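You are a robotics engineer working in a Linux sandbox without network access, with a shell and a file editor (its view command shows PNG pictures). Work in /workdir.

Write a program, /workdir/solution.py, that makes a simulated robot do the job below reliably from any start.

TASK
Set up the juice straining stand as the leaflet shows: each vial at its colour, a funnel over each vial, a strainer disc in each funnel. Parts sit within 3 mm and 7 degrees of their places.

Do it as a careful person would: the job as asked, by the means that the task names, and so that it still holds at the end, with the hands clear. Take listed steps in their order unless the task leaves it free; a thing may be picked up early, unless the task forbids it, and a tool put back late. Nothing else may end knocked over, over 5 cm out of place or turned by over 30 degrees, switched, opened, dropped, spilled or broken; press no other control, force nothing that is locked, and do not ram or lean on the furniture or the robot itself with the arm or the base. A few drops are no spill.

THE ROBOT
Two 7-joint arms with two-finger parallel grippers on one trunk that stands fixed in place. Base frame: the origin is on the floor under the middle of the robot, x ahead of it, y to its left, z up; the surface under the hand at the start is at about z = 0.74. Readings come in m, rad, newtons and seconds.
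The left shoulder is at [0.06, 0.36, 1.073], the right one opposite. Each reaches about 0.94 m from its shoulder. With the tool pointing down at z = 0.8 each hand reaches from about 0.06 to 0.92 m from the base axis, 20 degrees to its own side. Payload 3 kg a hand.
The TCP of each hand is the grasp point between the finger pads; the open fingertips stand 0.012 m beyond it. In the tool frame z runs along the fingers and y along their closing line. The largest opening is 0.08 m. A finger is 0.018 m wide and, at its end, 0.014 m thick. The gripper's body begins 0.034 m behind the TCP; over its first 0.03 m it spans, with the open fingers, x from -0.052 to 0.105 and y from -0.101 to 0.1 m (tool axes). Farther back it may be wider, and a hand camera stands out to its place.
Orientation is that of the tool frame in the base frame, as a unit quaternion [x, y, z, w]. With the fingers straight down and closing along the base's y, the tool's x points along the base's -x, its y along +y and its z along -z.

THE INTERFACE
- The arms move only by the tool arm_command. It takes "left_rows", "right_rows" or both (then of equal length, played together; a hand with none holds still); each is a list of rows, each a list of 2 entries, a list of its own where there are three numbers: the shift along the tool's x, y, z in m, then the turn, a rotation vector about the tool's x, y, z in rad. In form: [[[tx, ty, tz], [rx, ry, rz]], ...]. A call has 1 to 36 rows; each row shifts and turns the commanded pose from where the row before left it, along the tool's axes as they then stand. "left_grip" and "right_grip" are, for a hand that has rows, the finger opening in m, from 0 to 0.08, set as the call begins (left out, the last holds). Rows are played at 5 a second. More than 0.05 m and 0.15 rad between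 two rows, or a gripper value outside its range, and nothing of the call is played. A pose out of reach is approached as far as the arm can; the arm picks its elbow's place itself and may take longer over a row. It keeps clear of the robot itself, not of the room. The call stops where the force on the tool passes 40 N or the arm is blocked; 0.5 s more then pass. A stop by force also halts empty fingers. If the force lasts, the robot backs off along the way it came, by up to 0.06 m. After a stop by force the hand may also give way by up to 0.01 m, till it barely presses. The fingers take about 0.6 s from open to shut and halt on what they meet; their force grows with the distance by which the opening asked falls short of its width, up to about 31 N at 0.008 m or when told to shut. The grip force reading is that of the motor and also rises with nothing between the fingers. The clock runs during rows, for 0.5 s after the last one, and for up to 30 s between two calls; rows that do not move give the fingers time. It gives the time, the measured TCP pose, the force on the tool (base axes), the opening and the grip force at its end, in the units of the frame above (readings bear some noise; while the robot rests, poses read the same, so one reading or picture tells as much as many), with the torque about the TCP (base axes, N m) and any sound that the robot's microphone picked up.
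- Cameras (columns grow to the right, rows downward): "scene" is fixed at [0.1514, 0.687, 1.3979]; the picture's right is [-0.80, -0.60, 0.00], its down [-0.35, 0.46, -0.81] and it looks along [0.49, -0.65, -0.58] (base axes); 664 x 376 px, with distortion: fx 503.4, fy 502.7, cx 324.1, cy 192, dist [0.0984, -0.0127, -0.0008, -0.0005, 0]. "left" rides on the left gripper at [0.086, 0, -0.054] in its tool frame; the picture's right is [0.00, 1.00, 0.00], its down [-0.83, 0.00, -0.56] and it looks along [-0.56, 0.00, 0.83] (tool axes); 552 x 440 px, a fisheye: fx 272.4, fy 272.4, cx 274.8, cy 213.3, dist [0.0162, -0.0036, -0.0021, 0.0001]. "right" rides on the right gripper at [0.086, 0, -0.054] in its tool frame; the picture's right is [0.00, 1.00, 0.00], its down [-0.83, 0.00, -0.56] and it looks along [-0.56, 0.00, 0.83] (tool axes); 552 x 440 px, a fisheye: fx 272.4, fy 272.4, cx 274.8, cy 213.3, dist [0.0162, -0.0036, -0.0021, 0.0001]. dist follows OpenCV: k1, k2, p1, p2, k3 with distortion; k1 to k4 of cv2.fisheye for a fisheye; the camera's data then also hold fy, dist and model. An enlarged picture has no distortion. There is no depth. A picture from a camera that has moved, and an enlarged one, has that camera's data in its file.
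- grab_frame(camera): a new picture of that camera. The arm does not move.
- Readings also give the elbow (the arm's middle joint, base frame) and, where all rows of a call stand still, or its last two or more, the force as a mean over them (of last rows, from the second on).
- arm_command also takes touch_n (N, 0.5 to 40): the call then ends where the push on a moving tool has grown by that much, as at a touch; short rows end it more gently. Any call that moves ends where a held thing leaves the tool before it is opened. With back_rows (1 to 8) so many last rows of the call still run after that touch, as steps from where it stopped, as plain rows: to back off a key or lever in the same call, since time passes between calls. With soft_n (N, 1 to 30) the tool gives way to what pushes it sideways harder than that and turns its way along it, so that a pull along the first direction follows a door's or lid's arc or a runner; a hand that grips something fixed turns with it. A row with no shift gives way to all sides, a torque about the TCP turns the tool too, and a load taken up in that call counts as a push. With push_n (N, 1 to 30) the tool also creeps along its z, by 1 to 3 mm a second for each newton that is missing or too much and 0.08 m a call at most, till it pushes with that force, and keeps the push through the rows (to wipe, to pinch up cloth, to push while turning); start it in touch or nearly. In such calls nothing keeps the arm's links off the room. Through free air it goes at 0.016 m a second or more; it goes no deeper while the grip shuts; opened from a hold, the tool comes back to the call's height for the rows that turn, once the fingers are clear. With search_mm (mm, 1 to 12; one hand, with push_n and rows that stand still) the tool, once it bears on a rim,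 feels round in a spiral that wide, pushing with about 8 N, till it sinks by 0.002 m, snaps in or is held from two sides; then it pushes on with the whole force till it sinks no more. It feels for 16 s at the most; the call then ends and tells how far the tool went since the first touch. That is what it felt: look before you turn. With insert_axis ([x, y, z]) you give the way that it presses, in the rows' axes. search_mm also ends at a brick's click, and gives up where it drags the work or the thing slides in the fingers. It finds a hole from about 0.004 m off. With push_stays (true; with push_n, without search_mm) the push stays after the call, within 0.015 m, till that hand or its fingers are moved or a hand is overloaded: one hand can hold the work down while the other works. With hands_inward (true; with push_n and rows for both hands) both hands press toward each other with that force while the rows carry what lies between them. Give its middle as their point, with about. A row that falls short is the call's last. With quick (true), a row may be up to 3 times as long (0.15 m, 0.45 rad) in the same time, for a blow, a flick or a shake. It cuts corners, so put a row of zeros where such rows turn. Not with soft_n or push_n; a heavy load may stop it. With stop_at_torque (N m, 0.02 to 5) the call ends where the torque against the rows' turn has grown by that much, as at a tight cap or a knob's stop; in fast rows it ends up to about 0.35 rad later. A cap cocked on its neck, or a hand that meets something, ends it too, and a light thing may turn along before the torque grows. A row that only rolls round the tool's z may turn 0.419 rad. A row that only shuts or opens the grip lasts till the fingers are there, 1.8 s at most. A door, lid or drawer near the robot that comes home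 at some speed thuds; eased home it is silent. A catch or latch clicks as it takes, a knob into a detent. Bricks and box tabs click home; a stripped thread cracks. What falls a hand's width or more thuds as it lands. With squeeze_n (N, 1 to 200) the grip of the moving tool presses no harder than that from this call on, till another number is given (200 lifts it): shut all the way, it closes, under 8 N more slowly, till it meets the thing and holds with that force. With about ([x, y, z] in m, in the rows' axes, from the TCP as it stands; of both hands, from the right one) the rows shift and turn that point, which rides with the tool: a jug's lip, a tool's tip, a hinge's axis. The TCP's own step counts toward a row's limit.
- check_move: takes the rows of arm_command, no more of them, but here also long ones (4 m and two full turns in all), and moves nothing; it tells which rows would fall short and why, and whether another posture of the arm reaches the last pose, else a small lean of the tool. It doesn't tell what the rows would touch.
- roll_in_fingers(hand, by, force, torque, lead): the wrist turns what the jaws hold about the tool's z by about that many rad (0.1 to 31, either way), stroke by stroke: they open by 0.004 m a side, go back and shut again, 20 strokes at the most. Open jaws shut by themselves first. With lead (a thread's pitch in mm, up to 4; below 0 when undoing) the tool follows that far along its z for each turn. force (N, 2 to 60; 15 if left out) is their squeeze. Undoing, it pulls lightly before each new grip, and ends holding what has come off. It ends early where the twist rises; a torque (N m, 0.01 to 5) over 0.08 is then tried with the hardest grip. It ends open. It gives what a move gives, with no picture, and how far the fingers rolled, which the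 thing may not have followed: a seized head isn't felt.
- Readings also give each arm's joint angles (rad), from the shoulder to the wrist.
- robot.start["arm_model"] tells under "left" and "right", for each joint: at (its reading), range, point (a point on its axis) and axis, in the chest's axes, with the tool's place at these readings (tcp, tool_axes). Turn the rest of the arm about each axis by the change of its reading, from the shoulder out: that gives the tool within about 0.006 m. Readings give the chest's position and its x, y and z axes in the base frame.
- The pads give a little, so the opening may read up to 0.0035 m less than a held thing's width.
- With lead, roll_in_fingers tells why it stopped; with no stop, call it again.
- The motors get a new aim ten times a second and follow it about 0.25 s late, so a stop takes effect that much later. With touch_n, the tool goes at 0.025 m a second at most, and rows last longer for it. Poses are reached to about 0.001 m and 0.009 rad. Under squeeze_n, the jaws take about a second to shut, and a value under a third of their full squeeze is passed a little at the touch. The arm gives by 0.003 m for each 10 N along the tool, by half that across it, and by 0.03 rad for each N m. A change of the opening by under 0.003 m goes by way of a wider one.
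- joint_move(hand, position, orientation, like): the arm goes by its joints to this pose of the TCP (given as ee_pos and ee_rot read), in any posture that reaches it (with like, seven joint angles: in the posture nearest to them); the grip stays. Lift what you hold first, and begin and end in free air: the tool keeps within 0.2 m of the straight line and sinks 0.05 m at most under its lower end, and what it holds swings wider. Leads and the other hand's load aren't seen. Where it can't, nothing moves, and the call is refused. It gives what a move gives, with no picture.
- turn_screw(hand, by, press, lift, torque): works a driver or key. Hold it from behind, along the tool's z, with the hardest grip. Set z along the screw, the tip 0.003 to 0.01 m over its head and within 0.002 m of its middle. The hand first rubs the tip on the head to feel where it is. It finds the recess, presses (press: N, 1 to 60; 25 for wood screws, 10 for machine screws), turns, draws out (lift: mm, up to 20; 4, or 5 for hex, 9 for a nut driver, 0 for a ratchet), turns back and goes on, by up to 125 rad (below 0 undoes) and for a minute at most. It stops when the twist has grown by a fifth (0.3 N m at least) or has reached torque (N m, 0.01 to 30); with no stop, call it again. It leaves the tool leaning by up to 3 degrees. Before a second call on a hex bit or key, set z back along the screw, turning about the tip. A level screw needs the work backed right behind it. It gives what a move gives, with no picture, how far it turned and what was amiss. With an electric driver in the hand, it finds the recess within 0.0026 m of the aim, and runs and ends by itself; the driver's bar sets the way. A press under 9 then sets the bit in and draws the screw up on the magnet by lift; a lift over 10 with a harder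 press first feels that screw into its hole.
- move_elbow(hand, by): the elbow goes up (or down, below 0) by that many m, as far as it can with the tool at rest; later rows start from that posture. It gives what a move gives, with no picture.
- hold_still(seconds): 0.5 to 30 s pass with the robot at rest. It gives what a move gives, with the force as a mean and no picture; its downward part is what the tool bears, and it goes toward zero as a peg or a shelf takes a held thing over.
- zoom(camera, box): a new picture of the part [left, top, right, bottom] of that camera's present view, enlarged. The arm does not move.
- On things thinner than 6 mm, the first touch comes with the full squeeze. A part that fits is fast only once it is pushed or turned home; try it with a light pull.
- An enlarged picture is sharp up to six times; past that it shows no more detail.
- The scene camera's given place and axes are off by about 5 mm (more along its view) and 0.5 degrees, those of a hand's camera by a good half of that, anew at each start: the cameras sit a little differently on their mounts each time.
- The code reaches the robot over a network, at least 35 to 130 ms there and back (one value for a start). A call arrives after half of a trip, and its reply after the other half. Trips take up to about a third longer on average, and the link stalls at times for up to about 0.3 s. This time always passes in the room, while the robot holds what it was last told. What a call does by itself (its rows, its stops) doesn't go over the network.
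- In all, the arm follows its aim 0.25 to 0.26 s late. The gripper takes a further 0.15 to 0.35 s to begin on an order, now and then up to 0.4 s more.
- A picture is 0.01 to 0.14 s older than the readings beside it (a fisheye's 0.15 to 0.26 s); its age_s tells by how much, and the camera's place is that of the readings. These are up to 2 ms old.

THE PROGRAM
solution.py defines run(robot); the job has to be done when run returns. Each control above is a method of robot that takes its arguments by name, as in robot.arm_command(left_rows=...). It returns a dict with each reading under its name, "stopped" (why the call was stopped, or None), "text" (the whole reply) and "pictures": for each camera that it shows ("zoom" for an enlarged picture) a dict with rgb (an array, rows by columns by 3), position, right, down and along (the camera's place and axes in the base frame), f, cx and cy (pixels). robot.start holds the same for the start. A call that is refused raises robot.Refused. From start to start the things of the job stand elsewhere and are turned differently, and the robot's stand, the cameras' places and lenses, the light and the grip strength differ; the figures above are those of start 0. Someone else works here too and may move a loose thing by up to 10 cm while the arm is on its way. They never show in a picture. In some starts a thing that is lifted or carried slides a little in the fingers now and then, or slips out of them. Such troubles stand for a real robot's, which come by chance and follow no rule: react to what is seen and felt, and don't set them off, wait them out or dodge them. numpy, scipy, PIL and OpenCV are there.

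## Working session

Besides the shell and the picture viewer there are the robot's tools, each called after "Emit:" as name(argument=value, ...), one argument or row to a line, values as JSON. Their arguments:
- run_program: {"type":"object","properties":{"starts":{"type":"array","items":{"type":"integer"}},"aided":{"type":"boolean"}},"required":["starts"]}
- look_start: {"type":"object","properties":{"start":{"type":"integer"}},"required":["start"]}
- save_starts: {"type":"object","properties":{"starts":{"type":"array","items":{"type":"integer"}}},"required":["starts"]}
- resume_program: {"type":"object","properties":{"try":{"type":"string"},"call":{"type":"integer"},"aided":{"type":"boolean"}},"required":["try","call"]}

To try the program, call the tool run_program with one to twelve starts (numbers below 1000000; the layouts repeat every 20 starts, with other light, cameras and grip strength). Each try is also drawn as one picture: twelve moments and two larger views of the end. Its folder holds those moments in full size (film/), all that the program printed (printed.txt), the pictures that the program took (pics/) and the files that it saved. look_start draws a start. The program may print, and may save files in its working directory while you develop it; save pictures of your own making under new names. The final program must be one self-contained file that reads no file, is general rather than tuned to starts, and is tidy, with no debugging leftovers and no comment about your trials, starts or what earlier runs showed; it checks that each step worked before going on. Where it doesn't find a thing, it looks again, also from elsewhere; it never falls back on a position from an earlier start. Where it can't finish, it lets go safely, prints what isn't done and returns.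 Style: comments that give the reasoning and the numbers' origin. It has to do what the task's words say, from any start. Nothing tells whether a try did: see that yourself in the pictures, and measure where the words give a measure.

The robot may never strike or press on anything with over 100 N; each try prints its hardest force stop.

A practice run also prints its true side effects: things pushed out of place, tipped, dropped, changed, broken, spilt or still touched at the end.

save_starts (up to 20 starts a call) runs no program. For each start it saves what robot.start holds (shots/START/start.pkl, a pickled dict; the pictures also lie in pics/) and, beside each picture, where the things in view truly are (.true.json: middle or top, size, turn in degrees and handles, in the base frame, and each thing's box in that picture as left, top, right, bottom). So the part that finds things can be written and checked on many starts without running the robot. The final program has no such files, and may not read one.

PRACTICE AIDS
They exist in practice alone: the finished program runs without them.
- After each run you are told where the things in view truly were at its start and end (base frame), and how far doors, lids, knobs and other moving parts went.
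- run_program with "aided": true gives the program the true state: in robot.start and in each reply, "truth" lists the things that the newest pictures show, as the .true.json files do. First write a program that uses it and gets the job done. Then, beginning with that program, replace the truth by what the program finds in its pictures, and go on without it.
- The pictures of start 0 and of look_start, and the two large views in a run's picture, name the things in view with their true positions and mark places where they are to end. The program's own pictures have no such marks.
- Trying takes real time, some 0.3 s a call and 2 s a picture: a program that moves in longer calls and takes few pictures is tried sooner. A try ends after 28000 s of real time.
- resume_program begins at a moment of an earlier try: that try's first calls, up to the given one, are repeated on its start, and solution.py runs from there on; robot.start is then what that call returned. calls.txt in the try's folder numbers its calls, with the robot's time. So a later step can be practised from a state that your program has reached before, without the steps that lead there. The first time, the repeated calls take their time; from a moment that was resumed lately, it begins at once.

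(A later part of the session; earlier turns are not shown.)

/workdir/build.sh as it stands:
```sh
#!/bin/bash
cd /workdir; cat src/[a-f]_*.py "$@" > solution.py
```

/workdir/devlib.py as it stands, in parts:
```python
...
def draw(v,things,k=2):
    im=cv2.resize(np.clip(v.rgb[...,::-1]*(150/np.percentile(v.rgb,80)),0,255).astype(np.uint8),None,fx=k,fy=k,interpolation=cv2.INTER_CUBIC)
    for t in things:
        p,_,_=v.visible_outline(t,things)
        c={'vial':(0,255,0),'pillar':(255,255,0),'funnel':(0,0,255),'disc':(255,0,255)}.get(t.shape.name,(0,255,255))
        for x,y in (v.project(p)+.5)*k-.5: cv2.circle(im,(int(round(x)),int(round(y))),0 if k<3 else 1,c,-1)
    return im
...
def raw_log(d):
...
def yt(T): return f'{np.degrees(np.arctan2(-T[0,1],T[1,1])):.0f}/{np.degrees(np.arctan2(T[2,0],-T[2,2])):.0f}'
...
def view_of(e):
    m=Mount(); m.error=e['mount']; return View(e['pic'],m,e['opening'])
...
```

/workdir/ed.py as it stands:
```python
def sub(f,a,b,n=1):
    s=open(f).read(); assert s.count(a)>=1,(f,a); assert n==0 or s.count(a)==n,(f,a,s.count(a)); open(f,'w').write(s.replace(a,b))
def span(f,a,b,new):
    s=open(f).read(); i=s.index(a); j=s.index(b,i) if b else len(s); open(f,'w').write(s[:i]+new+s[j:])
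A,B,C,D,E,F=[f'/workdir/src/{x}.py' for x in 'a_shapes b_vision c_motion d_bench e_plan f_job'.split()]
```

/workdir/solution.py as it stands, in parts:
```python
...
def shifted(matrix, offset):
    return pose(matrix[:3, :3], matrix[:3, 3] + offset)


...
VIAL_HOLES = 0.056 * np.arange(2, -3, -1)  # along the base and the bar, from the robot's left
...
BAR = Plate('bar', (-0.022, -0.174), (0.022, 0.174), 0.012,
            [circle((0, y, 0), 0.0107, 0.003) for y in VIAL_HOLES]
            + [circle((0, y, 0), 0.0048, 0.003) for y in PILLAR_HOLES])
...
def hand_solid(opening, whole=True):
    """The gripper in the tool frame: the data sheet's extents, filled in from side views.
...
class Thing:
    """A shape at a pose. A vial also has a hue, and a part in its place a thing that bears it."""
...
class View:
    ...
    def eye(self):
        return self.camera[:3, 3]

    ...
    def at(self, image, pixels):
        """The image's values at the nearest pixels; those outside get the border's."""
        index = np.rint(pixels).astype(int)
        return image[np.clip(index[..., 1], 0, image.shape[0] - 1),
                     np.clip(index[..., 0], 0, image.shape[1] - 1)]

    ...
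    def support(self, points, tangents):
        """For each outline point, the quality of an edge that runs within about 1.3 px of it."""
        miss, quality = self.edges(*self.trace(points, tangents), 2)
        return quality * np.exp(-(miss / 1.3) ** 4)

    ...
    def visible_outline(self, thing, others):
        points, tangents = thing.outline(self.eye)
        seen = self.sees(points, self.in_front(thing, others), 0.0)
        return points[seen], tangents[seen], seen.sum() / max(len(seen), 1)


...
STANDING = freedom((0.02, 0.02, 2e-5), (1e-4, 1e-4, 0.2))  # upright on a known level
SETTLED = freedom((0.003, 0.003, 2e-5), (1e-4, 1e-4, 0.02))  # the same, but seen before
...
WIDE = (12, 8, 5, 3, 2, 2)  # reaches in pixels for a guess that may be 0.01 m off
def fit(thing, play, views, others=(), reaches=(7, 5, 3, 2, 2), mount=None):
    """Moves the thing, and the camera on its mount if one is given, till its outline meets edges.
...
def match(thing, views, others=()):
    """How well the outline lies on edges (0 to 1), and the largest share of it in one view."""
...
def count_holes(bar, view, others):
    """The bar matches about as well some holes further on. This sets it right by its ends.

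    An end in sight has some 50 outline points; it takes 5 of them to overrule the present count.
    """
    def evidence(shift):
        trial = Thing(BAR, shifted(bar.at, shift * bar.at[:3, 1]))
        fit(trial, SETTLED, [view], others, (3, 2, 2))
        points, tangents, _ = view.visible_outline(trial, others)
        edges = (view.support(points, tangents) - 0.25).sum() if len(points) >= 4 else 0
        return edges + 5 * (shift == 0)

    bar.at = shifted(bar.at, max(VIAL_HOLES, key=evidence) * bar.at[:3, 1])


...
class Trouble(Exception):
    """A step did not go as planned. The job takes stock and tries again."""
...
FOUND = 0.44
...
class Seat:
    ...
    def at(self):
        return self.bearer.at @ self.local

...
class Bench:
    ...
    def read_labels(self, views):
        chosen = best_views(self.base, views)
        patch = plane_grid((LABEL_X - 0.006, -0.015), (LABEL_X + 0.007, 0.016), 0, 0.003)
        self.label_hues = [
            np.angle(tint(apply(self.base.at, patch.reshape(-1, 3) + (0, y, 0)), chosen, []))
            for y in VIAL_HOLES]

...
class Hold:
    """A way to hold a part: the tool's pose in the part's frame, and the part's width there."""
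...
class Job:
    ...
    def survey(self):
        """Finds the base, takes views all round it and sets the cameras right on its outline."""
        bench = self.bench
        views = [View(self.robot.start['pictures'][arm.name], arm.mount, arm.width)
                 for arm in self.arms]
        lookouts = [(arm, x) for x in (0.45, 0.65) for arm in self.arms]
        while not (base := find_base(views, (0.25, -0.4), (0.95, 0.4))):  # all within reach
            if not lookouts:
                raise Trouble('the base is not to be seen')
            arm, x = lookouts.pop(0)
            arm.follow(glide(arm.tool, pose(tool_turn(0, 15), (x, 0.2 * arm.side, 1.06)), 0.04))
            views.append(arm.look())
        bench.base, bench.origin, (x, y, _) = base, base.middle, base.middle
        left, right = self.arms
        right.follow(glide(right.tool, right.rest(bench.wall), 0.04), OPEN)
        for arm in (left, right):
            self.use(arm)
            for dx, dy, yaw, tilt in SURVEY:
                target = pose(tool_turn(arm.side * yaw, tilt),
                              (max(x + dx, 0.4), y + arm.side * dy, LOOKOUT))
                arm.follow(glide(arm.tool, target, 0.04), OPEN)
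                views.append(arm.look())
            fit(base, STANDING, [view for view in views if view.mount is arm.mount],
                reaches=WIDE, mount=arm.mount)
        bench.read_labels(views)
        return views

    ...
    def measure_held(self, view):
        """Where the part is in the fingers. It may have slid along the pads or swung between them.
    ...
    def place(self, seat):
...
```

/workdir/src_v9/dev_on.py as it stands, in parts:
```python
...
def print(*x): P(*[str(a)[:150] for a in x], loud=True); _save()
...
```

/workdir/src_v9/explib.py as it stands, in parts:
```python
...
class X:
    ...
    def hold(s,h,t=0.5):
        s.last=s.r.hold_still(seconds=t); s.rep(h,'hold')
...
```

```bash
cd /workdir; export OMP_NUM_THREADS=1 OPENBLAS_NUM_THREADS=1; cat > e23.py <<'EOF'
from ed import *
span(F,"            fit(base, STANDING, [view for view in views if view.mount is arm.mount],","        bench.read_labels(views)","""            # From 0.2 m, 30 px take in a camera that sits 0.02 m off its reported place.
            own = [view for view in views if view.mount is arm.mount]
            fit(base, STANDING, own, reaches=(30, 24, 20, 16, 16, *WIDE, *WIDE), mount=arm.mount)
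            if match(base, own)[0] < FOUND:
                raise Trouble(f'the views of the {arm.name} camera do not agree')
""")
EOF
python e23.py; ./build.sh; awk 'length>100' solution.py; cat > t82.py <<'EOF'
from devlib import *
ims=[]
for d in sorted(os.path.basename(d) for p in sys.argv[1:] for d in glob.glob(f'runs/{p}*')):
    L=raw_log(d)
    for i,e in enumerate(L[:-1]):
        if e['held'] and e['held'][0][0]=='bar' and e['arm']!=('left','right')[e['cam']]:
            v=view_of(e); own=view_of(L[i-1]); J=Job.__new__(Job); J.hold=Hold(Thing(BAR,np.eye(4)),e['held'][0][1].copy(),.044)
            class R: look=lambda s:v
            J.arm=None; J.arms=[R()]; J.measure_held(own); bar=J.hold.part; O=[Thing(hand_solid(.044),own.tool)]; E=[]
            for s in VIAL_HOLES:
                t=Thing(BAR,shifted(bar.at,s*bar.at[:3,1])); fit(t,SETTLED,[v],O,(3,2,2)); p,tg,sh=v.visible_outline(t,O)
                E.append(f'{(v.support(p,tg)-.25).sum() if len(p)>3 else 0:.0f}/{len(p)}')
            print(d,i,e['arm'],yt(own.tool),bar.middle,E)
            if len(ims)<4 and d[-3:] in('202','205','213','217') and not any(x[0]==d for x in ims): ims.append((d,draw(v,[bar],1)))
if len(ims)==4: I=[x[1] for x in ims]; cv2.imwrite('view/a.png',np.vstack([np.hstack(I[:2]),np.hstack(I[2:])]))
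EOF
python t82.py 026
```

```text
026_start200 73 left -90/-10 [ 0.705 -0.028  0.873] ['65/253', '70/233', '102/195', '57/156', '42/117']
026_start200 75 left -90/-10 [0.709 0.049 0.874] ['53/253', '65/240', '97/210', '61/170', '44/128']
026_start202 49 left -90/0 [ 0.561 -0.01   0.873] ['52/253', '75/241', '92/200', '61/162', '48/122']
026_start202 51 left -90/1 [0.559 0.099 0.874] ['52/253', '75/246', '101/208', '62/170', '48/130']
026_start203 49 left -90/-0 [0.61  0.042 0.873] ['18/167', '21/128', '46/88', '8/48', '3/9']
026_start203 51 left -89/0 [ 0.611 -0.003  0.873] ['21/162', '25/123', '41/83', '8/43', '-0/8']
026_start205 46 left -90/-0 [0.559 0.124 0.872] ['7/153', '15/113', '35/74', '5/35', '0/3']
026_start205 48 left -89/0 [0.557 0.051 0.873] ['12/148', '13/108', '36/69', '9/32', '0/2']
026_start208 49 left -90/-0 [0.56  0.093 0.871] ['8/154', '12/116', '31/76', '4/36', '-1/4']
026_start208 51 left -90/0 [0.557 0.052 0.874] ['7/153', '11/113', '33/73', '11/35', '0/3']
026_start213 66 left 90/10 [ 0.66  -0.024  0.864] ['33/131', '55/171', '89/209', '73/242', '59/253']
026_start213 68 left 90/15 [0.66  0.049 0.873] ['41/136', '61/176', '101/215', '65/245', '49/253']
026_start217 14 right 90/0 [0.433 0.029 0.771] ['52/195', '55/152', '75/113', '32/73', '13/36']
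026_start217 50 left -90/-0 [0.561 0.071 0.874] ['25/192', '30/153', '49/114', '15/74', '2/34']
026_start217 52 left -90/0 [0.56  0.05  0.874] ['21/191', '28/152', '51/112', '15/73', '4/33']
```

View /workdir/view/a.png

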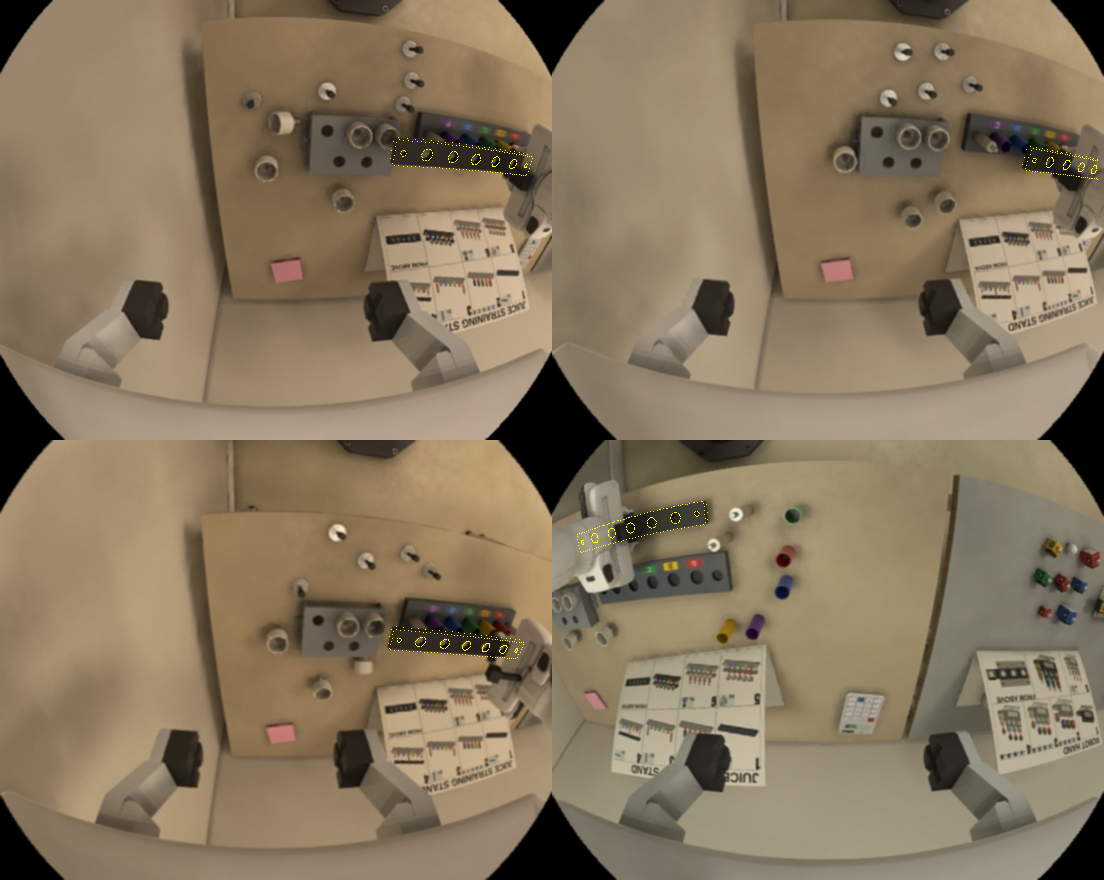

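```bash
cd /workdir; cat > e24.py <<'EOF'
from ed import *
sub(B,"An end in sight has some 50 outline points; it takes 5 of them to overrule the present count.","An end in sight is worth 16 points on edges or more; half of that overrules the present count.")
sub(B,"edges + 5 * (shift == 0)","edges + 8 * (shift == 0)")
EOF
python e24.py; ./build.sh; awk 'length>100' solution.py; python lint.py solution.py; rm -rf src_v10; cp -r src src_v10; ./build.sh src/dev_on.py
```

```text
unused def run
2356 lines
```

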